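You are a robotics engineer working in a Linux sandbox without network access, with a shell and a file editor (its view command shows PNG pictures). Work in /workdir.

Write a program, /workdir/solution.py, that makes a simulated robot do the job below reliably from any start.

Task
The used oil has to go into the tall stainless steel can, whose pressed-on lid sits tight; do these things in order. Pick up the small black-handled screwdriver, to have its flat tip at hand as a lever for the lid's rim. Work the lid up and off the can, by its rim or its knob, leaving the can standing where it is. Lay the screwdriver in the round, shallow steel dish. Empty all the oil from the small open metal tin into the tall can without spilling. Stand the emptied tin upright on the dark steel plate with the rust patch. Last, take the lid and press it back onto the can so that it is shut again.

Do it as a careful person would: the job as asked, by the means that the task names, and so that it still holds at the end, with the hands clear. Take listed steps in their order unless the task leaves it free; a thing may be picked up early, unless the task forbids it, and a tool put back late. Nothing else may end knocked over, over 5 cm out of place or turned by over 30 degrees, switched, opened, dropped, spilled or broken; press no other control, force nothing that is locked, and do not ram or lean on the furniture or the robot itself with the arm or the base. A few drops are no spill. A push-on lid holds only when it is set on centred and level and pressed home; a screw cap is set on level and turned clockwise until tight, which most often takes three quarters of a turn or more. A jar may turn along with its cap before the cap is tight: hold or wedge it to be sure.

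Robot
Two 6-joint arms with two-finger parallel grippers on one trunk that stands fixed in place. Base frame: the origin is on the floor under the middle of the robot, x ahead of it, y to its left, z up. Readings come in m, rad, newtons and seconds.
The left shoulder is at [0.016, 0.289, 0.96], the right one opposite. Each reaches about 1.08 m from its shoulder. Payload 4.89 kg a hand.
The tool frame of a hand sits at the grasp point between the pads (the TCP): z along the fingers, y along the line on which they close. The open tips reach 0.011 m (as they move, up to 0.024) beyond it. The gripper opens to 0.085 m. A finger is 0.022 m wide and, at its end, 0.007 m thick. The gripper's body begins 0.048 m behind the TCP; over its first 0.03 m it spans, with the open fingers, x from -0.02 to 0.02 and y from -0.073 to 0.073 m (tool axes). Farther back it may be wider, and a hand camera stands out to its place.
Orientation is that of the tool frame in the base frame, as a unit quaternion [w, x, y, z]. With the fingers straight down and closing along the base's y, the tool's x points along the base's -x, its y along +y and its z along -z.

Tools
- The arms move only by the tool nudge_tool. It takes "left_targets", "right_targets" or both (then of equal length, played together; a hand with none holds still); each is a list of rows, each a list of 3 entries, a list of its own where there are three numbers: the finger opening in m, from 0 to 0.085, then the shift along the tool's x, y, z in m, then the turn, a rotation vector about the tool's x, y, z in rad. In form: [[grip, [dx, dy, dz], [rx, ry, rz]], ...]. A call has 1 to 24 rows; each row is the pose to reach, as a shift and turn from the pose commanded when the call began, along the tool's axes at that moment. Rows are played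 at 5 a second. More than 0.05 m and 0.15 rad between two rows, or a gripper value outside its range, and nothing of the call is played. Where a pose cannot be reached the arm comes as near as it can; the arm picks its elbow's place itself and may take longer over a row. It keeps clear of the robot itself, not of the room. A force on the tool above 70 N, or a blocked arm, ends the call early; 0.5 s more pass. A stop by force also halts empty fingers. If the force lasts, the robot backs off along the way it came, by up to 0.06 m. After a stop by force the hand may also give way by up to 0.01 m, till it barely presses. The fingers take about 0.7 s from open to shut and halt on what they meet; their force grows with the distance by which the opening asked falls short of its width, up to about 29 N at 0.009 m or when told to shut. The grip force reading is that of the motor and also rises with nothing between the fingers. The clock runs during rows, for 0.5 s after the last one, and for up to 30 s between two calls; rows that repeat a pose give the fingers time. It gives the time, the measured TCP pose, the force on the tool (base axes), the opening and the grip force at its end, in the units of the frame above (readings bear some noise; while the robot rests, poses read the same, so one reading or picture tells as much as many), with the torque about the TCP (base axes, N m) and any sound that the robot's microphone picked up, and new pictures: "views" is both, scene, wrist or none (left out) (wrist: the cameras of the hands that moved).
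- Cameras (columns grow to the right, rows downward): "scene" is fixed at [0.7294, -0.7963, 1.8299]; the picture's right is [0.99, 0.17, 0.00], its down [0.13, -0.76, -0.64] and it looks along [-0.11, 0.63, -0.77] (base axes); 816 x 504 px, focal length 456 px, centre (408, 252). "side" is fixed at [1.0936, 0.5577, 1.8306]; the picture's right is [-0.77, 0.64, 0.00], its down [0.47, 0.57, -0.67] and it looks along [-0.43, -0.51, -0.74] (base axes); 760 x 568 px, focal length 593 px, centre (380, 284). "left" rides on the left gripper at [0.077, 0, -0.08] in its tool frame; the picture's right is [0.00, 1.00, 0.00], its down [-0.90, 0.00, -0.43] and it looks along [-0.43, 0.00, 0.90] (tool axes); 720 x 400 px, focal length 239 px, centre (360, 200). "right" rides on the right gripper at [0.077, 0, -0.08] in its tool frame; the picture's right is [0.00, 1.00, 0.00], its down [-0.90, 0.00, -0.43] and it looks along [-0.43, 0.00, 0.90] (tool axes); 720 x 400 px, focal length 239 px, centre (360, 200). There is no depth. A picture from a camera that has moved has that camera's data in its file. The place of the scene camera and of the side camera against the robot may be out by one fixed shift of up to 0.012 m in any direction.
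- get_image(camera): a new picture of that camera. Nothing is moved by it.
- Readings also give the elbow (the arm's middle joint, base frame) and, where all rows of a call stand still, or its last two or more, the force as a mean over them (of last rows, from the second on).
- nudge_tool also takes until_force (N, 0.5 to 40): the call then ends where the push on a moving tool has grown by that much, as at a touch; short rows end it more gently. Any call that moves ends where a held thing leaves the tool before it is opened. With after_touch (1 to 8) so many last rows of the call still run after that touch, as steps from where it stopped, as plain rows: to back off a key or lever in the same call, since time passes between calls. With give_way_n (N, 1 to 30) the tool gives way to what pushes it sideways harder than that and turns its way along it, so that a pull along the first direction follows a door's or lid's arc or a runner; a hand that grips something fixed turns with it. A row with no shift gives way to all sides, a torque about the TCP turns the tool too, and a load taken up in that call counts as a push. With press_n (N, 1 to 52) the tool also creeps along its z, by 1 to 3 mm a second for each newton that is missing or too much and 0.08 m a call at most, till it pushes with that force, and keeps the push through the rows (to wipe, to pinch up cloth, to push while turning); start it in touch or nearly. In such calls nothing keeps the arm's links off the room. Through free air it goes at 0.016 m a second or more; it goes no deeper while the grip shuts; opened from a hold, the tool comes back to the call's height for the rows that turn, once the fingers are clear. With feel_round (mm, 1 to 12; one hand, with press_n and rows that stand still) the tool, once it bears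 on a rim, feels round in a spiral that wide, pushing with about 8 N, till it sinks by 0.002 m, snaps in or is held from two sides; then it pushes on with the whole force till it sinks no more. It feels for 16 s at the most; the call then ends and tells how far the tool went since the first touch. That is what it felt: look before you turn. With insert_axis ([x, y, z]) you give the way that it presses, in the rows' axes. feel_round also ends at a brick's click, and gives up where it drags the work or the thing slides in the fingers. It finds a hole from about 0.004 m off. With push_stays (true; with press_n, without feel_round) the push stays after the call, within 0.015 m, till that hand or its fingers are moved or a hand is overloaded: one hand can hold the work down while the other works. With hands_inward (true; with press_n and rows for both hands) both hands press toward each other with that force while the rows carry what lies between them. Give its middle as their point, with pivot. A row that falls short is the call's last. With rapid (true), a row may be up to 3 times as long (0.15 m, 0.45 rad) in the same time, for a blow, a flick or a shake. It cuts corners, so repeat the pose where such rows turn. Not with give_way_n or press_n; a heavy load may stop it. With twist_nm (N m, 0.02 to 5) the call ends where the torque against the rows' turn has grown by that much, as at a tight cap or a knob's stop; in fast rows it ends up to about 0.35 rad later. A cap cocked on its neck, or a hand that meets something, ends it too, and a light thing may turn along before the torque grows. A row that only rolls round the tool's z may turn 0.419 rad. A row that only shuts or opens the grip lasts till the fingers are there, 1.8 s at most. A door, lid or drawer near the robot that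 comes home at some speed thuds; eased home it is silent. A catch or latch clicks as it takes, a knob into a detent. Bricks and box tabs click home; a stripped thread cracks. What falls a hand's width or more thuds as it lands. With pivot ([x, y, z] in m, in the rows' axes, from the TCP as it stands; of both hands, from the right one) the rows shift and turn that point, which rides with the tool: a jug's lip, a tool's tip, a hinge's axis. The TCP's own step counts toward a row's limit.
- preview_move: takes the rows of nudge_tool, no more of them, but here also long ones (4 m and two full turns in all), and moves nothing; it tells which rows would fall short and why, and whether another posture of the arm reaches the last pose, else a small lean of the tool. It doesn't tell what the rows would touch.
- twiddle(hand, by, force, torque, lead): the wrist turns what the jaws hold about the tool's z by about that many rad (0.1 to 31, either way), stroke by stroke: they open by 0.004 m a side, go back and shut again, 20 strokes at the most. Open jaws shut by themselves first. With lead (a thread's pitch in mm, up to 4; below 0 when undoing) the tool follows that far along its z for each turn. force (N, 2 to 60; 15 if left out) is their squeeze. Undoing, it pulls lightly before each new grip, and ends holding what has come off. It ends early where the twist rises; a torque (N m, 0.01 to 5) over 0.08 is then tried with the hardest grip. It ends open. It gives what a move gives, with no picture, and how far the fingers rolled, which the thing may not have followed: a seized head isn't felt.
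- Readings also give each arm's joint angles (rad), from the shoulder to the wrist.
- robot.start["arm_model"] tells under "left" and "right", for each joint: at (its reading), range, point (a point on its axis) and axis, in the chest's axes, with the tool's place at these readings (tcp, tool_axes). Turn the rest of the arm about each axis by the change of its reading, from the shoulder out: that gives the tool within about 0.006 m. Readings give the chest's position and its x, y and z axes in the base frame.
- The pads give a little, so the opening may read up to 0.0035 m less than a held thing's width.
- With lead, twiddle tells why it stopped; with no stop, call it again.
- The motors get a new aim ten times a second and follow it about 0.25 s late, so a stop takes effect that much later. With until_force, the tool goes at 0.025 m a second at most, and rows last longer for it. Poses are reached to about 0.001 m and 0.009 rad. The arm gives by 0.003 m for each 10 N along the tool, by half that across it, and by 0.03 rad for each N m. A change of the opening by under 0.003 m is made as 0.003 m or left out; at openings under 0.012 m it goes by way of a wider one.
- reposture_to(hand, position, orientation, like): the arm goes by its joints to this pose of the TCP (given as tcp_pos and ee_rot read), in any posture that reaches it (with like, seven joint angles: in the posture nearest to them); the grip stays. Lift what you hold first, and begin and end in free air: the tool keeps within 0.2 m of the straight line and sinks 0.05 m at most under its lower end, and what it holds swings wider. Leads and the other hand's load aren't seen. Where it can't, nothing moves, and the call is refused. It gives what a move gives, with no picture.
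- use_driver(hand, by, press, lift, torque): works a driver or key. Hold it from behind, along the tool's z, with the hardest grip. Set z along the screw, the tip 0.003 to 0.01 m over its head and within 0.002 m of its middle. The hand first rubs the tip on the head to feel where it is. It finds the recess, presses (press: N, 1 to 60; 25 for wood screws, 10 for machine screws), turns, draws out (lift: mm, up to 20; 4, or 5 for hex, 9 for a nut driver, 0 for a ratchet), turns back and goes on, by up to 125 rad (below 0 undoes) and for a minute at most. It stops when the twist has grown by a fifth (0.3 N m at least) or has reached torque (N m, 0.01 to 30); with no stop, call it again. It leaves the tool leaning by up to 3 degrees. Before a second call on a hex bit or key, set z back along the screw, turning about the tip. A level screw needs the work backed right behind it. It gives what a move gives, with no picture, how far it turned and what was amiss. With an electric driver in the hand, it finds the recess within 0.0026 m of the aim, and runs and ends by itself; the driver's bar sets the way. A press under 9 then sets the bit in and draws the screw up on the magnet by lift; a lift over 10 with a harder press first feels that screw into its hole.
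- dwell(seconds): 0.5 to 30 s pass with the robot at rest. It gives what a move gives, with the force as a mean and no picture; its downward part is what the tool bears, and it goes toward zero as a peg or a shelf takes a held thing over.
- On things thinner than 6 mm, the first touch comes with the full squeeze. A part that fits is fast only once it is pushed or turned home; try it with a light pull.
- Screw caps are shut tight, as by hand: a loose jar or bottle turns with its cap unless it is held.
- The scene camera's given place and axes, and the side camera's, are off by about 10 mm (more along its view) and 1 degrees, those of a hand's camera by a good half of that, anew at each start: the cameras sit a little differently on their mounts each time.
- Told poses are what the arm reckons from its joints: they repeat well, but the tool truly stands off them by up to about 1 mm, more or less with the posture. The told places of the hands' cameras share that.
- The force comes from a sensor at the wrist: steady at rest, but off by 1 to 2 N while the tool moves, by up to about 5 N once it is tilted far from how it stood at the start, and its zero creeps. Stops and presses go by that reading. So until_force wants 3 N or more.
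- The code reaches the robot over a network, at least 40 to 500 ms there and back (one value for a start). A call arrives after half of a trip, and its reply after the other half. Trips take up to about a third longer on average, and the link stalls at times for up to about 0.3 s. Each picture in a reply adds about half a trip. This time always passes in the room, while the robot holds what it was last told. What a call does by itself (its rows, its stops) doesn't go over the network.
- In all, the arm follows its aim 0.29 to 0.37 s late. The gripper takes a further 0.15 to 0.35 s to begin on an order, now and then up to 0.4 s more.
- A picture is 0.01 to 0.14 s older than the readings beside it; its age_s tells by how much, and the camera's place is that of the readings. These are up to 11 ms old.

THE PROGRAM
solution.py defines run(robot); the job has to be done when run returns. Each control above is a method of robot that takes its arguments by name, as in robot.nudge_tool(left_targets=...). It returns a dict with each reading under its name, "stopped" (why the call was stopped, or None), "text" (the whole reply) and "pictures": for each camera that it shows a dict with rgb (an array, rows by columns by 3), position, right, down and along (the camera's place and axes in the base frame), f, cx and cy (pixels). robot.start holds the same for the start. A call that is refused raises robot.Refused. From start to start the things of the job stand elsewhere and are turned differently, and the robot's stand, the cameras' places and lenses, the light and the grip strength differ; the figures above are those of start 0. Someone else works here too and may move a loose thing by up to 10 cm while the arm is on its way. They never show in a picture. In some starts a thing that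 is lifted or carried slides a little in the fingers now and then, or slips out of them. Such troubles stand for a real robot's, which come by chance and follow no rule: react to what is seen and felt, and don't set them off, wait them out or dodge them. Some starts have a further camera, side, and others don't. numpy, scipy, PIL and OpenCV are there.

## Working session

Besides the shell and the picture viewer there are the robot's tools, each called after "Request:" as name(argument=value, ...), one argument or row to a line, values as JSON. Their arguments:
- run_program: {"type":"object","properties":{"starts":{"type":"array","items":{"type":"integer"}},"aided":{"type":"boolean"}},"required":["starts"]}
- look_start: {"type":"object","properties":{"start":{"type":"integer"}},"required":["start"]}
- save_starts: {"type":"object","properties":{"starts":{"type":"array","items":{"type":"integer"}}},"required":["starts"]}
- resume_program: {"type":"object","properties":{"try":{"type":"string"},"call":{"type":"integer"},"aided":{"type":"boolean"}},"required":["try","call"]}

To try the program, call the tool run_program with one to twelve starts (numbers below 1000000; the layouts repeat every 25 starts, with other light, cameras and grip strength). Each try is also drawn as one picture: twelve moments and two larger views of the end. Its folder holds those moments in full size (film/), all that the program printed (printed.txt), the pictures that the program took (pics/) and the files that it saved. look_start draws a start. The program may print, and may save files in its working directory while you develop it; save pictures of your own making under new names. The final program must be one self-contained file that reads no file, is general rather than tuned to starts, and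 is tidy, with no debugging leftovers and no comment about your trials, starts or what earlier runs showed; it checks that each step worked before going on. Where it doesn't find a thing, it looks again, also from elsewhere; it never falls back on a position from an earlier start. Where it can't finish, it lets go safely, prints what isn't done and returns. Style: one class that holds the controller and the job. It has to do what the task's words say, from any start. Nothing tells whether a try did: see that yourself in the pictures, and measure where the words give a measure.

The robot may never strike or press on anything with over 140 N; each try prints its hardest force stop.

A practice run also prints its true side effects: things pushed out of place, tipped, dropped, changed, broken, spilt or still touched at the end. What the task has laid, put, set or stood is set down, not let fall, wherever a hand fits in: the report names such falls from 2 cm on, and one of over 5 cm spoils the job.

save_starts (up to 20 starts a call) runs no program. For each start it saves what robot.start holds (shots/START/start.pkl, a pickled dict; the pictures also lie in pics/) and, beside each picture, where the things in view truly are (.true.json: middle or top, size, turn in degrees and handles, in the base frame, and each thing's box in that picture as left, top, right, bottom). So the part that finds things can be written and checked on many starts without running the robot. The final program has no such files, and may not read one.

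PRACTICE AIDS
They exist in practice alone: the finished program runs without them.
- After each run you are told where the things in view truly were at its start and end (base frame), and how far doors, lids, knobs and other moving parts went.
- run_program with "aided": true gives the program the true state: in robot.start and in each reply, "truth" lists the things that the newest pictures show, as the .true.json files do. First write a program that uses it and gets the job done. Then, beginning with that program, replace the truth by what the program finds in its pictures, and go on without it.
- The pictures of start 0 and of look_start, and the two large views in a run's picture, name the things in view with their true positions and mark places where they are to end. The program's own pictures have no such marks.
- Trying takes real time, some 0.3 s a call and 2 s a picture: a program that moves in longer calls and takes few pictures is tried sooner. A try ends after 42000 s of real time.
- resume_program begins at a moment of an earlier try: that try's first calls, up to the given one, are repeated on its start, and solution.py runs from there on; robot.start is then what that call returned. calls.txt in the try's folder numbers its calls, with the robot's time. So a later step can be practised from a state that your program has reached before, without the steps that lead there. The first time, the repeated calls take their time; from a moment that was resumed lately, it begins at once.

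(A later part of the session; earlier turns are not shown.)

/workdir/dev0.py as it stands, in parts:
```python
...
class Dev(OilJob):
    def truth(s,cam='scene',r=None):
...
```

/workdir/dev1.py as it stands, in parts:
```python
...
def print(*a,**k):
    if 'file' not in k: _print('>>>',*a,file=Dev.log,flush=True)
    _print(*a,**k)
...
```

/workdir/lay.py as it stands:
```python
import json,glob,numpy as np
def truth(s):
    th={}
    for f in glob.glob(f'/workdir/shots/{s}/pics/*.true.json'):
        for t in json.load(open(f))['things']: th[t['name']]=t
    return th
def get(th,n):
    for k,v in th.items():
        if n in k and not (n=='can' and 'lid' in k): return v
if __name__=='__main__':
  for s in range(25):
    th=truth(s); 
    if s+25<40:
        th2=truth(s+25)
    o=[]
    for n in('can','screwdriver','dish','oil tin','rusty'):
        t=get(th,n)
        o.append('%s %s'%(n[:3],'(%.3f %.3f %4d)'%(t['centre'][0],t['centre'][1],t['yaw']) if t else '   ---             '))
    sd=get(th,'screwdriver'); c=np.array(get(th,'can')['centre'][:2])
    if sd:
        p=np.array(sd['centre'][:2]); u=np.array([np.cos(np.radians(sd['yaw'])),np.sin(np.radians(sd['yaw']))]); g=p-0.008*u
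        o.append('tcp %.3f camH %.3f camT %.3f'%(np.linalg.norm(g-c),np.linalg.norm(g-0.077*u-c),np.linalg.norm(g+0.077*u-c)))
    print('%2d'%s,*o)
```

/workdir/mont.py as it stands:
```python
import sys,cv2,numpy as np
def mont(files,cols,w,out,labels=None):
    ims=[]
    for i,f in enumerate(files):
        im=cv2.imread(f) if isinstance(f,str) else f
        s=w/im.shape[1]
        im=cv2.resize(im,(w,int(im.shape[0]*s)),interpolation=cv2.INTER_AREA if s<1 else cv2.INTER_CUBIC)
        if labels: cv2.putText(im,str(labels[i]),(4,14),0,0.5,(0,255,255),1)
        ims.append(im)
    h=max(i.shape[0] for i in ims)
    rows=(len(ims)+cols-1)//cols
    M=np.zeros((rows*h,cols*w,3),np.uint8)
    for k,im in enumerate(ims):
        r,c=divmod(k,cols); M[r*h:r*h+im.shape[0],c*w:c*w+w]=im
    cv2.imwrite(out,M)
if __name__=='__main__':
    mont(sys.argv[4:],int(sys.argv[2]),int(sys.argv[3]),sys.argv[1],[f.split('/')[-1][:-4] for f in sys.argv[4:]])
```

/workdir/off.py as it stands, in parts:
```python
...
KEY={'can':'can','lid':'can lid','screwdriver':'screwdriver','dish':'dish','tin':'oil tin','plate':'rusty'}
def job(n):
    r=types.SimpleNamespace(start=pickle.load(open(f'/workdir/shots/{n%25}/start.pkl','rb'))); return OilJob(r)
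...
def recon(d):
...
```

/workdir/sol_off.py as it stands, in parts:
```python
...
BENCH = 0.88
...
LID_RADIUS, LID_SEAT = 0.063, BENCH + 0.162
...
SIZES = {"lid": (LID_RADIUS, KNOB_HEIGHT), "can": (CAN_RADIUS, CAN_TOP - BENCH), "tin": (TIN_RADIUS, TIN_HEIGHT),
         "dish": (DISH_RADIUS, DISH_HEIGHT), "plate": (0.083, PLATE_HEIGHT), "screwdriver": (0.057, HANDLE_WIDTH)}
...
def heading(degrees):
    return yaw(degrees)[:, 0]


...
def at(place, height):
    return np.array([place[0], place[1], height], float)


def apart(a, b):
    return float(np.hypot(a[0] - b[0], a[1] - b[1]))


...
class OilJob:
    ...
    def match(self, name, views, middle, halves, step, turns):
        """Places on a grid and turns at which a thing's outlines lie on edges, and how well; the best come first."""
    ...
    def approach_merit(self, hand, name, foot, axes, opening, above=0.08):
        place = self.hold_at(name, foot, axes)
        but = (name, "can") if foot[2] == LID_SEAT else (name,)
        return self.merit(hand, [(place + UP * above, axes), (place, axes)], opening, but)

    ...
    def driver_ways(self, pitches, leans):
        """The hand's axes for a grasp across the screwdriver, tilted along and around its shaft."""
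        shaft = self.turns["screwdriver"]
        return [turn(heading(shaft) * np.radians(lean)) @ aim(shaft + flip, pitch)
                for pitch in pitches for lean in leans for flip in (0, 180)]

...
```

View /workdir/v/a.png

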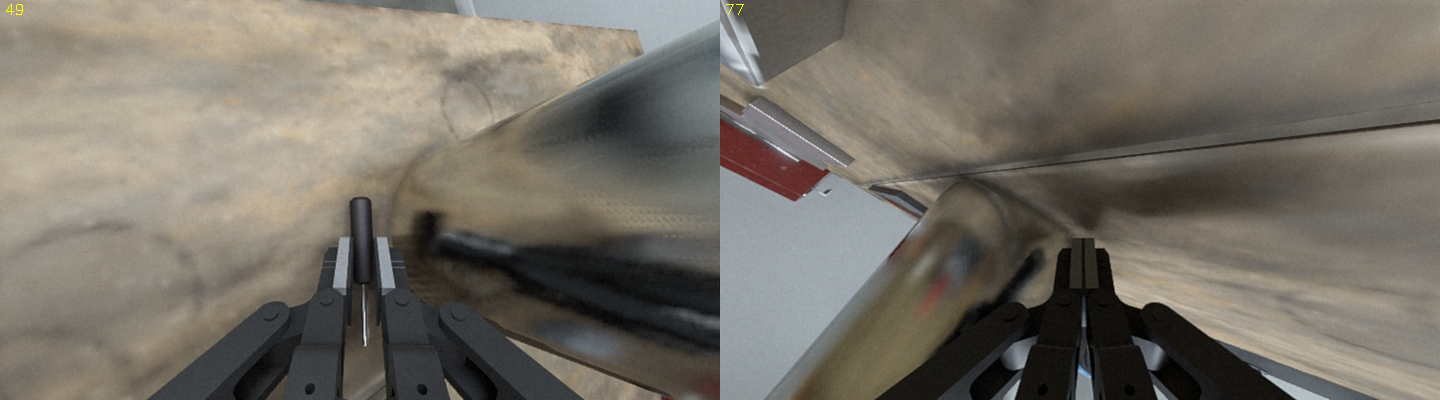

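```bash
cd /workdir; cat > tg.py <<'E'
from off import *
import collections
rng=np.random.default_rng(0); C=collections.defaultdict(list)
for k in range(150):
    n=k%25; s=job(n); th=truth(n)
    for nm,key in KEY.items():
        c=get(th,key)['centre']; s.places[nm]=at(c,LID_SEAT if nm=='lid' else BENCH)
    while True:
        r=rng.uniform(0.066,0.13); h=s.places['can']+heading(rng.uniform(170,350))*r; a=rng.uniform(0,360)
        ends=[h+heading(a)*t for t in np.linspace(-0.024,0.057,9)]
        if min(apart(e,s.places['can']) for e in ends)>0.065 and all(min(apart(e,s.places[o]) for e in ends)>SIZES[o][0]+0.01 for o in('tin','dish')) and h[0]>0.58: break
    s.turns['screwdriver']=a; s.places['screwdriver']=h; foot=h+heading(a)*0.0085
    m=lambda ax:s.approach_merit('right','screwdriver',foot,ax,0.022)
    res='none'
    if max(map(m,s.driver_ways([0],(0,5,-5,10,-10))))>=0.1: res='plain'
    else:
        for L in ((0,),(10,-10),(18,-18),(25,-25)):
            if any(m(ax)>0.05 for ax in s.driver_ways((0,20,-20,35,-35,-50,-62),L)): res=L[0]; break
    C[res].append(round(r,3))
for k,v in C.items(): print(k,len(v),np.percentile(v,(0,50,100)))
E
time python3 tg.py
```

```text
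none 22 [0.069 0.08  0.112]
plain 31 [0.105 0.122 0.13 ]
0 66 [0.075 0.103 0.127]
25 9 [0.077 0.093 0.125]
18 12 [0.077  0.1115 0.13  ]
10 10 [0.089  0.0995 0.129 ]
real	0m17.411s
user	0m17.336s
sys	0m0.192s
```

```bash
cd /workdir; python3 - <<'E'
import glob,re
for f in sorted(glob.glob('runs/0[3-5]*/log.txt')):
    L=open(f).read().split('\n')
    if any('DROP' in l for l in L): continue
    took={}
    for l in L:
        m=re.match(r'([\d.]+) took (\w+) \[(.*?)\]',l)
        if m: took[m[2]]=(float(m[1]),[float(x) for x in m[3].split()])
        m=re.match(r'([\d.]+)\s+ERR the (\w+) slipped.*?array\(\[.*?\]\), array\(\[(.*?)\]',l)
        if m and m[2] in took:
            p=[float(x) for x in m[3].split(',')]; t,q=took[m[2]]
            print(f[5:-8],m[2],'dt %.1f'%(float(m[1])-t),'dz %.3f'%(p[2]-q[2]),'dxy %.2f'%((p[0]-q[0])**2+(p[1]-q[1])**2)**.5)
E
ls -d runs/0[3-5]*/ | wc -l; python3 - <<'E'
import sys; sys.path.insert(0,'/workdir')
from off import *
s,V=recon('runs/052_start123'); print(s.corner,s.places)
E
```

```text
031_start12 lid dt 8.5 dz 0.057 dxy 0.31
031_start12 tin dt 50.1 dz 0.245 dxy 0.08
031_start7 screwdriver dt 220.2 dz 0.289 dxy 0.15
035_start19 screwdriver dt 89.0 dz 0.265 dxy 0.25
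035_start20 screwdriver dt 64.0 dz 0.148 dxy 0.14
035_start21 screwdriver dt 96.8 dz 0.250 dxy 0.36
039_start20 tin dt 67.0 dz 0.245 dxy 0.15
039_start21 tin dt 173.7 dz 0.188 dxy 0.18
040_start21 lid dt 3.3 dz 0.046 dxy 0.00
040_start44 screwdriver dt 94.0 dz 0.136 dxy 0.26
040_start44 tin dt 74.2 dz 0.103 dxy 0.32
045_start53 tin dt 81.3 dz 0.246 dxy 0.20
045_start53 lid dt 2.7 dz 0.037 dxy 0.00
045_start59 screwdriver dt 83.4 dz 0.133 dxy 0.33
045_start60 tin dt 2.6 dz 0.136 dxy 0.00
045_start60 tin dt 64.6 dz 0.123 dxy 0.34
045_start61 lid dt 7.9 dz 0.218 dxy 0.12
053_start116 lid dt 2.8 dz 0.044 dxy 0.00
053_start120 screwdriver dt 3.3 dz 0.239 dxy 0.00
053_start120 lid dt 7.6 dz 0.220 dxy 0.11
053_start120 lid dt 6.2 dz 0.218 dxy 0.01
053_start123 lid dt 5.5 dz 0.152 dxy 0.00
109
[0.6   0.588 0.884] {'lid': array([ 0.7917, -0.0032,  1.042 ]), 'can': array([ 0.7917, -0.0032,  0.88  ]), 'tin': array([0.6428, 0.0679, 0.88  ]), 'dish': array([ 0.8094, -0.5008,  0.88  ]), 'plate': array([0.7383, 0.3208, 0.88  ]), 'screwdriver': array([ 0.6215, -0.2317,  0.88  ])}
```

```bash
cd /workdir && cat mk.sh && wc -l src/* && cat src/a_head.py && cat src/b_motion.py
```

```text
#!/bin/bash
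cd /workdir; cat src/*.py $@ > solution.py; python3 -m py_compile solution.py
  134 src/a_head.py
  265 src/b_motion.py
   94 src/c_vision.py
  257 src/d_find.py
  404 src/e_job.py
 1154 total
"""Empty the tin of used oil into the tall can and shut the can again."""
import itertools

import cv2
import numpy as np
from scipy.optimize import least_squares

HANDS = ("left", "right")
UP = np.array([0.0, 0.0, 1.0])

# Heights over the floor and sizes of the things, in metres.
BENCH = 0.88
TRAVEL = BENCH + 0.29
CAN_RADIUS, CAN_TOP = 0.0585, BENCH + 0.182
LID_RADIUS, LID_SEAT = 0.063, BENCH + 0.162
LID_HEIGHT, KNOB_HEIGHT = 0.027, 0.044
TIN_RADIUS, TIN_HEIGHT, TIN_GRASP = 0.033, 0.042, 0.024
DISH_RADIUS, DISH_HEIGHT, DISH_FLOOR = 0.075, 0.042, 0.0135
PLATE_LENGTH, PLATE_WIDTH, PLATE_HEIGHT = 0.14, 0.09, 0.01
DRIVER_LENGTH, HANDLE_LENGTH, HANDLE_WIDTH = 0.081, 0.048, 0.013
SIZES = {"lid": (LID_RADIUS, KNOB_HEIGHT), "can": (CAN_RADIUS, CAN_TOP - BENCH), "tin": (TIN_RADIUS, TIN_HEIGHT),
         "dish": (DISH_RADIUS, DISH_HEIGHT), "plate": (0.083, PLATE_HEIGHT), "screwdriver": (0.057, HANDLE_WIDTH)}
GRIP_WIDTH = {"screwdriver": HANDLE_WIDTH, "lid": 0.0225, "tin": 2 * TIN_RADIUS}
WIDE_OPEN, MOST_SAG = 0.085, 0.03

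# A hand's camera in the tool frame, and a line of sight from it that passes clear of the fingers.
CAMERA, SIGHT = np.array([0.077, 0.0, -0.08]), np.array([-0.225, 0.0, 0.974])

# The left hand's poses for the survey (the right one keeps beside it): x, y, z, lean, roll.
SURVEY = ((0.58, 0.42, 1.20, 35, 0), (0.72, 0.30, 1.22, 0, 0), (0.70, 0.14, 1.22, 0, 90),
          (0.62, 0.16, 1.22, 15, 145), (0.50, 0.40, 1.20, 45, 145))

# The hand as balls in the tool frame: x, y, z, radius; a finger's have their y from its pad, and no x.
FINGER_BALLS = ((0.003, 0.008, 0.006), (0.006, -0.014, 0.008), (0.014, -0.034, 0.013))
HAND_BALLS = np.array([
    [0, 0.052, -0.055, 0.022], [0, -0.052, -0.055, 0.022], [0, 0, -0.085, 0.04], [0, 0, -0.13, 0.042],
    [0, 0, -0.18, 0.046], [0, 0, -0.242, 0.062], [0.08, 0, -0.087, 0.023], [-0.042, 0, -0.11, 0.025]])


def turn(vector):
    """The rotation matrix of a rotation vector."""
    return cv2.Rodrigues(np.asarray(vector, float))[0]


def turn_vector(rotation):
    """The rotation vector of a rotation matrix."""
    return cv2.Rodrigues(np.ascontiguousarray(rotation))[0].ravel()


def yaw(degrees):
    return turn(UP * np.radians(degrees))


def heading(degrees):
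    return yaw(degrees)[:, 0]


def bearing(vector):
    return np.degrees(np.arctan2(vector[1], vector[0]))


def aim(azimuth, lean, roll=0.0):
    """Fingers leaning from straight down toward an azimuth; with no roll the camera hangs below them."""
    return yaw(azimuth) @ turn([0, np.radians(180 - lean), 0]) @ yaw(roll)


def at(place, height):
    return np.array([place[0], place[1], height], float)


def apart(a, b):
    return float(np.hypot(a[0] - b[0], a[1] - b[1]))


def grid(middle, halves, step):
    """Points on a level plane around a middle; the first index runs along x."""
    x, y = (np.arange(-round(half / step), round(half / step) + 1) * step for half in np.broadcast_to(halves, 2))
    return np.stack(np.broadcast_arrays(x[:, None], y, 0.0), axis=2) + middle


def summit(scores):
    """The place of a map's highest point, between its cells, and a matrix for how sharp it is; None at the border."""
    i, j = np.unravel_index(scores.argmax(), scores.shape)
    if not (0 < i < scores.shape[0] - 1 and 0 < j < scores.shape[1] - 1):
        return None
    near = scores[i - 1:i + 2, j - 1:j + 2].astype(float)
    twist = (near[0, 0] + near[2, 2] - near[0, 2] - near[2, 0]) / 4
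    bend = -np.array([[np.diff(near[:, 1], 2)[0], twist], [twist, np.diff(near[1], 2)[0]]])
    values, vectors = np.linalg.eigh(bend)
    if values[0] <= 1e-6:
        return None
    slope = np.array([near[2, 1] - near[0, 1], near[1, 2] - near[1, 0]]) / 2
    return [i, j] + np.linalg.solve(bend, slope).clip(-1, 1), vectors * np.sqrt(values / values[1]) @ vectors.T


def circle(radius):
    """An outline as two rows of complex numbers: its points and its directions."""
    around = np.exp(2j * np.pi * np.arange(720) / 720)
    return np.array([radius * around, 1j * around])


def strokes(*ends):
    """An outline of straight strokes, each from one complex point to another."""
    parts = [(np.linspace(a, b, int(abs(b - a) / 0.0004)), (b - a) / abs(b - a)) for a, b in ends]
    return np.hstack([[points, np.full(len(points), direction)] for points, direction in parts])


def box(length, width):
    corners = [complex(x * length, y * width) / 2 for x, y in ((1, 1), (-1, 1), (-1, -1), (1, -1))]
    return list(zip(corners, corners[1:] + corners[:1]))


# What each thing looks like: its outlines (height over its foot, weight, line), the turn after which it looks the
# same again, and the score from which it counts as seen.
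SHAPES = {
    "lid": ([(0.0245, 0.45, circle(0.06)), (0.028, 0.35, circle(0.031)), (0.0415, 0.2, circle(0.0112))], 0, 0.22),
    "can": ([(0.1805, 1, circle(0.0573))], 0, 0.5),
    "tin": ([(TIN_HEIGHT, 1, circle(0.0321))], 0, 0.3),
    "tin's floor": ([(0.001, 1, circle(0.031))], 0, 0.25),
    "dish": ([(DISH_HEIGHT, 0.5, circle(DISH_RADIUS)), (DISH_FLOOR, 0.5, circle(0.0635))], 0, 0.25),
    "plate": ([(PLATE_HEIGHT, 1, strokes(*box(PLATE_LENGTH, PLATE_WIDTH)))], 180, 0.2),
    "screwdriver": ([(HANDLE_WIDTH / 2, 1, strokes(*box(HANDLE_LENGTH, HANDLE_WIDTH), *(
        (HANDLE_LENGTH / 2 + side, DRIVER_LENGTH - HANDLE_LENGTH / 2 + side) for side in (-0.002j, 0.002j))))],
        360, 0.22)}

# The fit of its outlines from which a half hidden thing counts as still in its place.
UNMOVED = {"lid": 0.12, "can": 0.4, "tin": 0.35, "dish": 0.3, "plate": 0.11}

# The black of the handle and the plate's rust: a mixture of red, green and blue, its blur, the contrast that is
# enough, spots on the mark, spots around it, and how those are summed up.
MARKS = {"screwdriver": ([0, -1, 0], 0.002, 0.35, [-0.016, 0, 0.016], strokes(*box(0.068, 0.028))[0, ::16], np.mean),
         "plate": ([1, -1, 0], 0.008, 0.15, [0], strokes(*box(0.125, 0.085))[0, ::50], np.max)}


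class OilJob:
    """The controller of both arms and the job that they do."""

    def __init__(self, robot):
        self.robot = robot
        self.reply = robot.start
        self.arms = {hand: self.read_arm(robot.start, hand) for hand in HANDS}
        self.home = {hand: self.joints(hand) for hand in HANDS}
        self.aimed = {hand: self.pose(hand) for hand in HANDS}
        self.opening = dict.fromkeys(HANDS, WIDE_OPEN)
        self.held = dict.fromkeys(HANDS)
        self.grasp_axes = {}
        self.sag = {}
        self.mount = {hand: np.zeros(6) for hand in HANDS}
        self.wood = {}
        self.views = []
        self.corner = None
        self.bare = None
        self.places = {}
        self.turns = {}
        self.lost = set(SIZES)
        self.doubted = UP
        self.lid_fast = True
        self.driver_tip = None
        self.driver_used = False
        self.sense = -1
        self.failures = 0

    # ------------------------------------------------------------------ readings

    def pose(self, hand):
        w, *axis = self.reply[hand + "_ee_rot"]
        length = max(np.linalg.norm(axis), 1e-12)
        return (np.array(self.reply[hand + "_tcp_pos"], float),
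                turn(np.array(axis) * 2 * np.arctan2(length, w) / length))

    def joints(self, hand):
        return np.array(self.reply[hand + "_joint angles"], float)[self.arms[hand]["moving"]]

    def gap(self, hand):
        return self.reply[hand + "_finger_gap"]

    def lift_force(self, hand):
        """The mean upward force on the resting tool."""
        self.note(self.robot.dwell(seconds=0.5))
        return self.reply[hand + "_ft_force"][2]

    def note(self, reply):
        """Take in a reply: its readings, the lid's sounds, and whether a hand has lost its load."""
        self.reply = {**self.reply, **reply}
        heard = " ".join(line for line in reply["text"].splitlines() if line.startswith("heard"))
        if "pop" in heard or "snap" in heard:
            self.lid_fast = heard.rfind("snap") > heard.rfind("pop")
        for hand, name in self.held.items():
            told = "left the tool" in (reply["stopped"] or "") and hand + " hand" in reply["stopped"]
            if name and (told or self.gap(hand) < 0.5 * GRIP_WIDTH[name]):
                self.held[hand] = None
                self.aimed = {each: self.pose(each) for each in HANDS}
                place = self.aimed[hand][0]
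                on_can = name == "lid" and apart(place, self.places["can"]) < 0.04
                self.places[name] = at(place, LID_SEAT if on_can else BENCH)
                raise RuntimeError(f"the {name} slipped out of the {hand} hand")

    # ------------------------------------------------------------------ kinematics and clearance

    @staticmethod
    def read_arm(start, hand):
        model = start["arm_model"][hand]
        moving = [i for i, (low, high) in enumerate(model["range"]) if high > low]
        chest, origin = np.array(start["chest axes"], float).T, np.array(start["chest position"], float)
        axes = np.array(model["axis"], float)[moving] @ chest.T
        left, _, right = np.linalg.svd(chest @ np.array(model["tool_axes"], float).T)
        return {"moving": moving, "at": np.array(model["at"], float)[moving],
                "range": np.array(model["range"], float)[moving],
                "points": np.array(model["point"], float)[moving] @ chest.T + origin,
                "axes": axes / np.linalg.norm(axes, axis=1, keepdims=True),
                "tcp": chest @ np.array(model["tcp"], float) + origin, "tool": left @ right}

    def forward(self, hand, angles):
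        """The tool's place and axes, and each joint's point and axis, at these joint angles."""
        arm = self.arms[hand]
        rotation, shift, points, axes = np.eye(3), np.zeros(3), [], []
        for point, axis, angle in zip(arm["points"], arm["axes"], angles - arm["at"]):
            points.append(rotation @ point + shift)
            axes.append(rotation @ axis)
            rotation = rotation @ turn(axis * angle)
            shift = points[-1] - rotation @ point
        return rotation @ arm["tcp"] + shift, rotation @ arm["tool"], np.array(points), np.array(axes)

    def inverse(self, hand, place, axes, near=None):
        """Joint angles for a pose, or None. With near, the wrist keeps its winding."""
        angles = (self.home[hand] if near is None else near).copy()
        if near is None:
            _, rest, _, hinges = self.forward(hand, angles)
            winding = np.sign(hinges[5] @ rest[:, 2])
            swing = np.cross(rest[:, 2], axes[:, 2])
            rest = turn(swing * np.arccos(np.clip(rest[:, 2] @ axes[:, 2], -1, 1))
                        / max(np.linalg.norm(swing), 1e-9)) @ rest
            angles[5] += winding * np.radians(bearing(rest.T @ axes[:, 0]))
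        for _ in range(40):
            now, tool, points, hinges = self.forward(hand, angles)
            error = np.r_[place - now, 0.3 * turn_vector(axes @ tool.T)]
            if np.linalg.norm(error) < 2e-4:
                if near is None:
                    angles[5] = (angles[5] + np.pi) % (2 * np.pi) - np.pi
                return angles if self.joint_room(hand, angles) > 0 else None
            jacobian = np.vstack([np.cross(hinges, now - points).T, 0.3 * hinges.T])
            step = jacobian.T @ np.linalg.solve(jacobian @ jacobian.T + 1e-4 * np.eye(6), error)
            angles += step * min(1.0, 0.4 / np.abs(step).max())
        return None

    def joint_room(self, hand, angles):
        """How far, in rad, the arm is from its joints' stops, a stretched elbow and a straight wrist."""
        low, high = self.arms[hand]["range"].T
        return min((angles - low).min() - 0.04, (high - angles).min() - 0.04, angles[2] - 0.25,
                   np.sin(angles[4]) - 0.3)

    def obstacles(self, but=()):
        """What stands on the bench, and last the bench itself, as rows of x, y, radius, top, wall thickness."""
        rows = [[*place[:2], SIZES[name][0], place[2] + SIZES[name][1], 0.009 if name == "dish" else 9.0]
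                for name, place in self.places.items()
                if name not in but and name not in self.held.values() and SIZES[name][1] > 0.02]
        return np.array(rows + [[0.0, 0.0, 9.0, BENCH, 9.0]])

    def clearance(self, hand, angles, opening, but=()):
        """The least distance of hand and forearm from the bench and what stands on it."""
        place, axes, points, _ = self.forward(hand, angles)
        fingers = [[x, side * (opening / 2 + out), z, radius] for side in (-1, 1) for x in (-0.006, 0.006)
                   for out, z, radius in FINGER_BALLS]
        balls = np.vstack([fingers, HAND_BALLS])
        centres = np.vstack([balls[:, :3] @ axes.T + place, points[3], points[4]])
        radii = np.r_[balls[:, 3], 0.068, 0.068]
        things = self.obstacles(but)
        aside = np.linalg.norm(centres[:, None, :2] - things[:, :2], axis=2) - things[:, 2]
        aside, above = np.maximum(aside, -aside - things[:, 4]), centres[:, None, 2] - things[:, 3]
        gaps = np.hypot(np.maximum(aside, 0), np.maximum(above, 0)) - radii[:, None]
        gaps[:len(fingers), -1] = 1.0
        return gaps.min()

    def merit(self, hand, poses, opening, but=(), angles=None):
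        """How well the arm passes through these poses in turn; not above zero where it cannot."""
        worst = 1.0
        for place, axes in poses:
            angles = self.inverse(hand, place, axes, angles)
            if angles is None:
                return -1.0
            worst = min(worst, self.joint_room(hand, angles) / 0.15,
                        self.clearance(hand, angles, opening, but) / 0.025)
        return worst

    def outward(self, hand, place):
        """The azimuth from an arm's foot to a place."""
        return bearing(at(place, 0) - at(self.arms[hand]["points"][0], 0))

    @staticmethod
    def best(choices, merit, what):
        """The first choice with full merit, else the one with most."""
        found, most = None, 0.0
        for choice in choices:
            value = merit(choice)
            if value >= 1.0:
                return choice
            if value > most:
                found, most = choice, value
        if found is None:
            raise RuntimeError("there is no safe way to " + what)
        return found

    # ------------------------------------------------------------------ motion

    def line(self, hand, place=None, axes=None, step=0.04, rows=1, start=None):
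        """Poses along a straight line; what is left out stays as it is."""
        place0, axes0 = start or self.aimed[hand]
        shift = np.zeros(3) if place is None else place - place0
        swing = np.zeros(3) if axes is None else turn_vector(axes @ axes0.T)
        rows = max(rows, int(np.ceil(max(np.linalg.norm(shift) / step, np.linalg.norm(swing) / (3 * step)))))
        return [(place0 + shift * share, turn(swing * share) @ axes0) for share in np.arange(1, rows + 1) / rows]

    def gentle(self, hand, place, axes=None, start=None):
        """Poses along a straight line that begins and ends slowly."""
        fine = self.line(hand, place, axes, 0.001, start=start)
        shares = np.linspace(0, 1, len(fine) // 20 + 4)[1:]
        return [fine[int(round((len(fine) - 1) * share ** 2 * (3 - 2 * share)))] for share in shares]

    def across(self, hand, start, goal, begin, end):
        """Poses along a straight line, turning as the joints do from begin to end, so the wrist winds its open way."""
        path, pose = [], start
        for share in np.arange(1, 61) / 60:
            further = goal if share == 1 else (start[0] + (goal[0] - start[0]) * share,
                                               self.forward(hand, begin + (end - begin) * share)[1])
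            if (share == 1 or np.linalg.norm(further[0] - pose[0]) > (0.018 if self.held[hand] else 0.034)
                    or np.linalg.norm(turn_vector(further[1] @ pose[1].T)) > 0.09):
                path += self.line(hand, *further, step=0.048, start=pose)
                pose = further
        return path

    def route(self, hand, place, axes):
        """Poses up, across and down to a pose: over the can's height, or as high as the arm reaches."""
        place0, axes0 = self.aimed[hand]
        begin, end = self.joints(hand), self.inverse(hand, place, axes)
        if end is None:
            raise RuntimeError(f"the {hand} hand cannot reach {place.round(2)}")

        def legs(height, back=0.0):
            first = at(place0 - heading(self.outward(hand, place0)) * back, max(place0[2], height)), axes0
            last = at(place, max(place[2], height)), axes
            return first, self.across(hand, first, last, begin, end), last

        if self.held[hand] in ("tin", "lid"):
            first, _, last = legs(TRAVEL - 0.02)
            return (self.gentle(hand, *first) + self.gentle(hand, *last, start=first)
                    + self.gentle(hand, place, start=last))
        for lower, back in ((0, 0), (0.04, 0), (0.08, 0), (0.12, 0), (0, 0.06)):
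            first, middle, last = legs(TRAVEL - lower, back)
            if self.merit(hand, [first] + middle[::3] + [last], self.opening[hand], angles=begin) > 0:
                break
        return ((self.line(hand, *first) if back or first[0][2] > place0[2] + 1e-3 else []) + middle
                + (self.line(hand, place, start=last) if last[0][2] > place[2] + 1e-3 else []))

    def play(self, paths, **options):
        """Run the hands' poses together; tells whether a touch that was asked for ended them early."""
        count = max(map(len, paths.values()))
        paths = {hand: path + path[-1:] * (count - len(path)) for hand, path in paths.items()}
        for first in range(0, count, 24):
            targets = {}
            for hand, path in paths.items():
                place0, axes0 = self.aimed[hand]
                targets[hand + "_targets"] = [
                    [self.opening[hand], (axes0.T @ (place - place0)).tolist(), turn_vector(axes0.T @ axes).tolist()]
                    for place, axes in path[first:first + 24]]
            self.note(self.robot.nudge_tool(**targets, **options))
            stopped = self.reply["stopped"]
            for hand, path in paths.items():
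                self.aimed[hand] = self.pose(hand) if stopped else path[first:first + 24][-1]
            if stopped and not options:
                raise RuntimeError(stopped)
            if stopped:
                return True
        for hand in paths:
            if np.linalg.norm(self.aimed[hand][0] - self.pose(hand)[0]) > 0.025:
                self.aimed[hand] = self.pose(hand)
                raise RuntimeError(f"the {hand} hand did not get where it was sent")
        return False

    def move(self, hand, place=None, axes=None, step=0.04, rows=1, **options):
        return self.play({hand: self.line(hand, place, axes, step, rows)}, **options)

    def shift(self, hand, by, **options):
        return self.move(hand, self.aimed[hand][0] + by, **options)

    def go(self, hand, place, axes):
        self.play({hand: self.route(hand, place, axes)})

    def grip(self, hand, opening):
        self.opening[hand] = opening
        self.move(hand, rows=2)

    def rest(self, hand):
        """Take a hand out of the way to its own side: in front of the bench, or with a load over it."""
        place = self.aimed[hand][0]
        if "can" in self.places and place[2] < CAN_TOP and apart(place, self.places["can"]) < 0.13:
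            self.shift(hand, heading(bearing(place - self.places["can"])) * 0.025, step=0.01)
        side = self.arms[hand]["points"][0][1]
        place = (self.corner[0] + 0.14, 1.25 * side, TRAVEL) if self.held[hand] else (0.48, side, TRAVEL + 0.05)
        self.go(hand, np.array(place), aim(0, 20))
```

```bash
cd /workdir && cat src/d_find.py
```

```text
    # ------------------------------------------------------------------ finding things

    def trust(self, view, points, seen):
        """How much a view tells of these points: nothing behind the fingers or the can, most from close above."""
        sight = self.camera(view)[0] - points
        distance = np.linalg.norm(sight, axis=2)
        if "can" in self.places and points[0, 0, 2] < LID_SEAT:
            to_can = (self.places["can"] - points)[..., :2]
            along = sight[..., :2] * ((CAN_TOP + 0.01 - points[..., 2:]) / np.maximum(sight[..., 2:], 0.01))
            share = ((to_can * along).sum(axis=2) / (along ** 2).sum(axis=2).clip(1e-9)).clip(0, 1)
            seen = seen & (np.linalg.norm(to_can - along * share[..., None], axis=2) > LID_RADIUS + 0.003)
        return seen * (sight[..., 2] / distance - 0.3).clip(0) / distance ** 2

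    def edges(self, views, points, step):
        """Edges that lie in the plane of these points, as doubled directions, and where any view saw it."""
        total, weights = 0, 0
        for view in views:
            flat, seen = self.sample(view, points, "rgb")
            flat = cv2.GaussianBlur(np.log(flat + 20), (0, 0), max(0.7, 0.0007 / step))
            along_x, along_y = np.gradient(flat, step, axis=(0, 1))
            slopes = along_y - 1j * along_x
            weight = self.trust(view, points, seen)
            strength = (np.abs(slopes) ** 2).mean(axis=2)
            total = total + weight * (slopes ** 2).mean(axis=2) / (strength + (30 + 0.03 / step) ** 2)
            weights = weights + weight
        return total / np.maximum(weights, 1e-6), (weights > 0).astype(float)

    def colours(self, views, points):
        """The logarithm of the colours in a plane against the bench's wood, as most views have them."""
        layers = []
        for view in views:
            flat, seen = self.sample(view, points, "rgb")
            layers.append(np.where(self.trust(view, points, seen)[..., None] > 0.5,
                                   np.log(flat + 10) - self.wood[view["hand"]], np.inf))
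        layers = np.sort(layers, axis=0)
        count = np.isfinite(layers).sum(axis=0, keepdims=True)
        middle = sum(np.take_along_axis(layers, index, 0)[0] for index in ((count - 1).clip(0) // 2, count // 2)) / 2
        return np.where(count[0] > 0, middle, 0).astype(np.float32), count[0, ..., 0] > 0

    @staticmethod
    def wooden(colours):
        red, green, blue = np.moveaxis(colours, 2, 0)
        return (np.abs(blue - red) < 0.16) & (np.abs(red - green) < 0.1) & (np.abs(green) < 0.55)

    def clue(self, name, views, points, step):
        """A function of the turn that tells, from 0 to 1, where on the bench a thing's colours suit it."""
        inside = (points[..., 0] > self.corner[0] + 0.012) & (points[..., 1] < self.corner[1] - 0.012)
        if name not in MARKS or step < 0.001:
            return lambda spin: inside
        mixture, blur, enough, *spots, summary = MARKS[name]
        colours, seen = self.colours(views, points)
        layer = np.where(seen, (colours @ mixture).clip(None, 1.0), float(name == "screwdriver"))
        layer = cv2.GaussianBlur(layer, (0, 0), blur / step)

        def contrast(spin):
            on, off = ([np.roll(layer, (-round(spot.real), -round(spot.imag)), (0, 1))
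                        for spot in np.multiply(group, spin / step)] for group in spots)
            return ((np.min(on, axis=0) - summary(off, axis=0)) / enough).clip(0, 1) * inside * seen
        return contrast

    def match(self, name, views, middle, halves, step, turns):
        """Places on a grid and turns at which a thing's outlines lie on edges, and how well; the best come first."""
        outlines = SHAPES[name][0]
        rim = int(max(np.abs(outline[0]).max() for *_, outline in outlines) / step) + 2
        points = grid(middle, np.add(halves, rim * step), step)
        fields = {height: self.edges(views, points + UP * height, step) for height in {line[0] for line in outlines}}
        likely = self.clue(name, views, points + UP * outlines[0][0], step)
        found = []
        for degrees in turns:
            spin = np.exp(1j * np.radians(degrees))
            scores = likely(spin)
            for height, weight, (outline, directions) in outlines:
                field, seen = fields[height]
                cells = tuple(np.round(part / step).astype(int) + rim for part in ((outline * spin).real,
                                                                                   (outline * spin).imag))
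                kernel = np.zeros((2 * rim + 1,) * 2, complex)
                np.add.at(kernel, cells, (directions * spin) ** 2 / len(outline))
                along = cv2.filter2D(field.real, -1, kernel.real) + cv2.filter2D(field.imag, -1, kernel.imag)
                scores = scores * (along / cv2.filter2D(seen, -1, np.abs(kernel)).clip(0.7)).clip(0.01) ** weight
            scores = scores[rim:-rim, rim:-rim]
            peak = summit(scores)
            cell = peak[0] if peak else np.unravel_index(scores.argmax(), scores.shape)
            found.append((at(points[rim, rim, :2] + np.multiply(cell, step), middle[2]), float(degrees), scores.max()))
        return sorted((each for i, each in enumerate(found) if each[2] >= max(
            found[i - 1][2], found[(i + 1) % len(found)][2])), key=lambda each: -each[2])

    def driver_likeness(self, views, place, degrees):
        """How much a place shows a dark handle with sharp sides and a thin shaft before it, from 0 to 1."""
        strip = grid([0.017, 0, HANDLE_WIDTH / 2], (0.037, 0.012), 0.0005)
        x, y = strip[:, 0, 0], strip[0, :, 1]
        colours, seen = self.colours(views, strip @ yaw(degrees).T + place)
        handle, neck = colours[x < 0.02, :, 1], colours[np.abs(x - 0.028) < 0.002, :, 1]
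        sides = [(handle[:, np.abs(side * y - 0.01) < 0.0012].mean(axis=1)
                  - handle[:, np.abs(side * y - 0.0025) < 0.0027].mean(axis=1)).clip(0, 0.35).mean() / 0.35
                 for side in (-1, 1)]
        end = neck[:, np.abs(np.abs(y) - 0.005) < 0.0014].mean(axis=0).min() - handle[-6:, np.abs(y) < 0.005].mean()
        across = colours[x > 0.028].mean(axis=0)
        bends = np.abs(across[6:] + across[:-6] - 2 * across[3:-3]).max(axis=1)
        on, off = bends[np.abs(y[3:-3]) < 0.0032].mean(), bends[np.abs(y[3:-3]) > 0.0048].mean()
        return np.prod(sides) * np.interp(end, (0, 0.3), (0.6, 1)) * on / (on + off + 0.04) * seen.mean() ** 4

    def locate(self, name, views, middle, halves):
        """A thing's foot and turn near a middle that lies at its foot's height, and how sure that is."""
        period, found = SHAPES[name][1], []
        for place, degrees, score in self.match(name, views, middle, halves, 0.002, range(0, max(period, 1), 6))[:6]:
            place, degrees, fit = self.match(name, views, place, 0.004, 0.0005,
                                             degrees + np.arange(-5, 5.1) if period else [0])[0]
            if name != "screwdriver":
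                return place, degrees, score
            found.append((place, degrees, fit * self.driver_likeness(views, place, degrees)))
        return max(found, key=lambda each: each[2])

    def survey(self):
        """Look over the bench with the free hands, and find all that is not known."""
        hands = [hand for hand in HANDS if self.held[hand] not in ("tin", "lid")]
        further = 0.03 * np.sin(len(self.views))
        views = []
        for x, y, z, lean, roll in SURVEY:
            goals = {"left": ([x + further, y, z], roll), "right": ([x + further, y - 0.6, z], -roll)}
            self.play({hand: self.route(hand, np.array(goals[hand][0]), aim(0, lean, goals[hand][1]))
                       for hand in hands})
            views += [self.look(hand) for hand in hands]
        self.views += views
        for hand in hands:
            if hand not in self.wood:
                self.calibrate([view for view in self.views if view["hand"] == hand])
        if self.bare is None:
            self.map_bench(views)
        for name in SIZES:
            if name in self.lost:
                feet = (LID_SEAT, BENCH)[:1 if self.lid_fast else 2] if name == "lid" else (BENCH,)
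                self.record(name, *max((self.locate(name, views, np.array([0.74, 0.0, foot]), (0.24, 0.68))
                                        for foot in feet), key=lambda found: found[2])[:2])

    def map_bench(self, views):
        """Find the bench's front left corner, and how much bare wood there is around each of its points."""
        points = grid([0.76, 0.0, BENCH + 0.004], (0.3, 0.7), 0.004)
        colours, seen = self.colours(views, points)
        colours = cv2.GaussianBlur(colours, (0, 0), 1)
        bare = seen & self.wooden(colours) & (self.edges(views, points, 0.004)[0].real < 0.1)
        greyness = np.median(colours[:, 75:-75, 2] - colours[:, 75:-75, 0], axis=1)
        front = np.argmax(np.cumsum(greyness - np.median(greyness[:12]) / 2)) + 1
        end = np.argmax(np.cumsum(bare[front:].mean(axis=0) - 0.25))
        bare[:front] = bare[:, end:] = False
        self.corner = points[front, end]
        self.bare = points, cv2.distanceTransform(np.pad(bare, 1).astype(np.uint8), cv2.DIST_L2, 5)[1:-1, 1:-1] * 0.004

    def record(self, name, place, degrees):
        self.places[name], self.turns[name] = place, degrees
        self.lost.discard(name)
        if name == "lid" and place[2] == LID_SEAT and self.lid_fast:
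            self.record("can", at(place, BENCH), 0.0)

    def grounded(self, name, place):
        """A place at the height of what a loose thing lies on there."""
        if name not in GRIP_WIDTH or place[2] == LID_SEAT:
            return place
        if "dish" in self.places and apart(place, self.places["dish"]) < 0.065:
            return at(place, BENCH + DISH_FLOOR)
        on_plate = "plate" in self.places and np.all(np.abs(
            (place - self.places["plate"]) @ yaw(self.turns["plate"]))[:2] < (PLATE_LENGTH / 2, PLATE_WIDTH / 2))
        return at(place, BENCH + PLATE_HEIGHT * on_plate)

    def look_at(self, name, hand, ways, distance, aside=(0, 0)):
        """A picture of a thing's last known place; ways gives the hand's axes for a place."""
        known = self.places[name]
        top = known + at(aside, SHAPES[name][0][0][0])
        flatter = heading(self.outward(hand, known) - 90) * 0.17 * (self.held[hand] != "tin")
        poses = [(top - axes @ (CAMERA + SIGHT * far), axes) for more in range(3) for far in (distance, distance + 0.06)
                 for axes in (turn(flatter * more) @ way for way in ways(known))]
        self.go(hand, *self.best(poses, lambda pose: self.merit(hand, [pose], self.opening[hand]),
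                                 "look at the " + name))
        return self.look(hand)

    def find(self, name, hand, ways):
        """Look at a thing from close by till it is where it was last seen, and from elsewhere if need be."""
        if name in self.lost:
            self.survey()
        near, views = 0.25 if self.held[hand] == "tin" else 0.2, []
        for _ in range(4):
            known = self.places[name]
            for distance, aside in ((near, (0, 0)), (0.33, (0, 0)), (0.3, (-0.05, 0.08)), (0.3, (0.05, -0.08))):
                views.append(self.look_at(name, hand, ways, distance, aside))
                place, degrees, score = self.locate(name, views[-1:], known, 0.13 if distance == near else 0.18)
                if self.grounded(name, place)[2] != place[2]:
                    place, degrees, score = self.locate(name, views[-1:], self.grounded(name, place), 0.02)
                if score > SHAPES[name][2]:
                    break
            post = self.standing_driver(views, known) if name == "screwdriver" and len(views) > 2 else None
            if post is not None:
                self.topple_driver(post)
                views = []
            elif score <= SHAPES[name][2]:
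                break
            else:
                self.record(name, place, degrees)
                if apart(known, place) < 0.02:
                    return place
        self.lost.add(name)
        raise RuntimeError(f"the {name} is not to be seen")

    def standing_driver(self, views, middle):
        """Where all views show a lone dark post, as of the screwdriver on end after a fall; None if nowhere."""
        points, layers = grid(at(middle, BENCH), 0.13, 0.001), []
        disc = cv2.getStructuringElement(cv2.MORPH_ELLIPSE, (25, 25))
        for view, height in itertools.product(views, (0.02, 0.03, 0.042)):
            flat, seen = self.sample(view, points + UP * height)
            dark = cv2.morphologyEx(cv2.GaussianBlur(np.log(flat + 10), (0, 0), 2), cv2.MORPH_BLACKHAT, disc)
            layers.append(np.where(seen, dark, np.inf))
        post = np.where(np.isfinite(layers).mean(axis=0) > 0.7, np.sort(layers, axis=0)[len(layers) // 6], 0)
        post = post - cv2.dilate(post, cv2.circle(np.zeros_like(disc), (12, 12), 12, 1))
        return points[np.unravel_index(post.argmax(), post.shape)] if post.max() > 0.26 else None

    def check(self, name, view):
        """Stop where a picture does not show a thing in its place, unless a better look found it there after all."""
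        known = self.places[name]
        fit = self.match(name, [view], known, 0.006, 0.0005, [self.turns[name]])[0][2]
        if fit < UNMOVED[name] and apart(known, self.doubted) > 0.005:
            self.doubted = known
            raise RuntimeError(f"the {name} seems to have been moved")

    def confirm(self, name, base, hand, ways, within):
        """See that a thing which was let go has stayed near the middle of its base; gives the picture."""
        view, goal = self.look_at(name, hand, ways, 0.2), at(self.places[base], self.places[name][2])
        self.check(base, view)
        if (self.locate(name, [view], goal, 0.7 * within)[2] < 0.6 * SHAPES[name][2]
                and apart(self.find(name, hand, ways), goal) > within):
            raise RuntimeError(f"the {name} has not stayed where it was put")
        return view

    def free_spots(self, name, hand):
        """Places on bare wood with room for a thing and clear of the other arm, the roomiest and nearest first."""
        points, room = self.bare
        for other, place in self.places.items():
            if other not in self.held.values():
                room = np.minimum(room, np.linalg.norm(points[..., :2] - place[:2], axis=2) - SIZES[other][0]
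                                  - (0.04 if other in ("can", "tin") else 0))
        room, points = room[::5, ::5].ravel() - SIZES[name][0], points[::5, ::5].reshape(-1, 3)
        beside = np.abs(points[:, 1] - (self.places["can"][1] - 0.15))
        cost = 0.2 * points[:, 0] + 0.1 * beside - np.minimum(room, 0.035)
        usable = (room > 0.005) & (points[:, 1] > -0.25 if hand == "left" else points[:, 1] < 0.05)
        spots = []
        for i in np.argsort(cost):
            if usable[i] and all(apart(points[i], spot) > 0.025 for spot in spots):
                spots.append(at(points[i], BENCH))
        return spots

    def in_mouth(self, view):
        """The shares of the held tin's mouth that show oil, and of its far side that show the bench instead."""
        place, axes = view["tool"]
        disc = grid(UP * (TIN_HEIGHT - TIN_GRASP), TIN_RADIUS, 0.001)
        points = disc @ self.grasp_axes["left"] @ axes.T + place
        colours = np.log(self.sample(view, points, "rgb")[0] + 10) - self.wood["left"]
        inside = np.linalg.norm(disc[..., :2], axis=2) < 0.85 * TIN_RADIUS
        far = disc @ heading(bearing(self.grasp_axes["left"][:, 2])) > 0.68 * TIN_RADIUS
        return (colours[..., 1] - colours[..., 2] > 0.4)[inside].mean(), self.wooden(colours)[inside & far].mean()
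```

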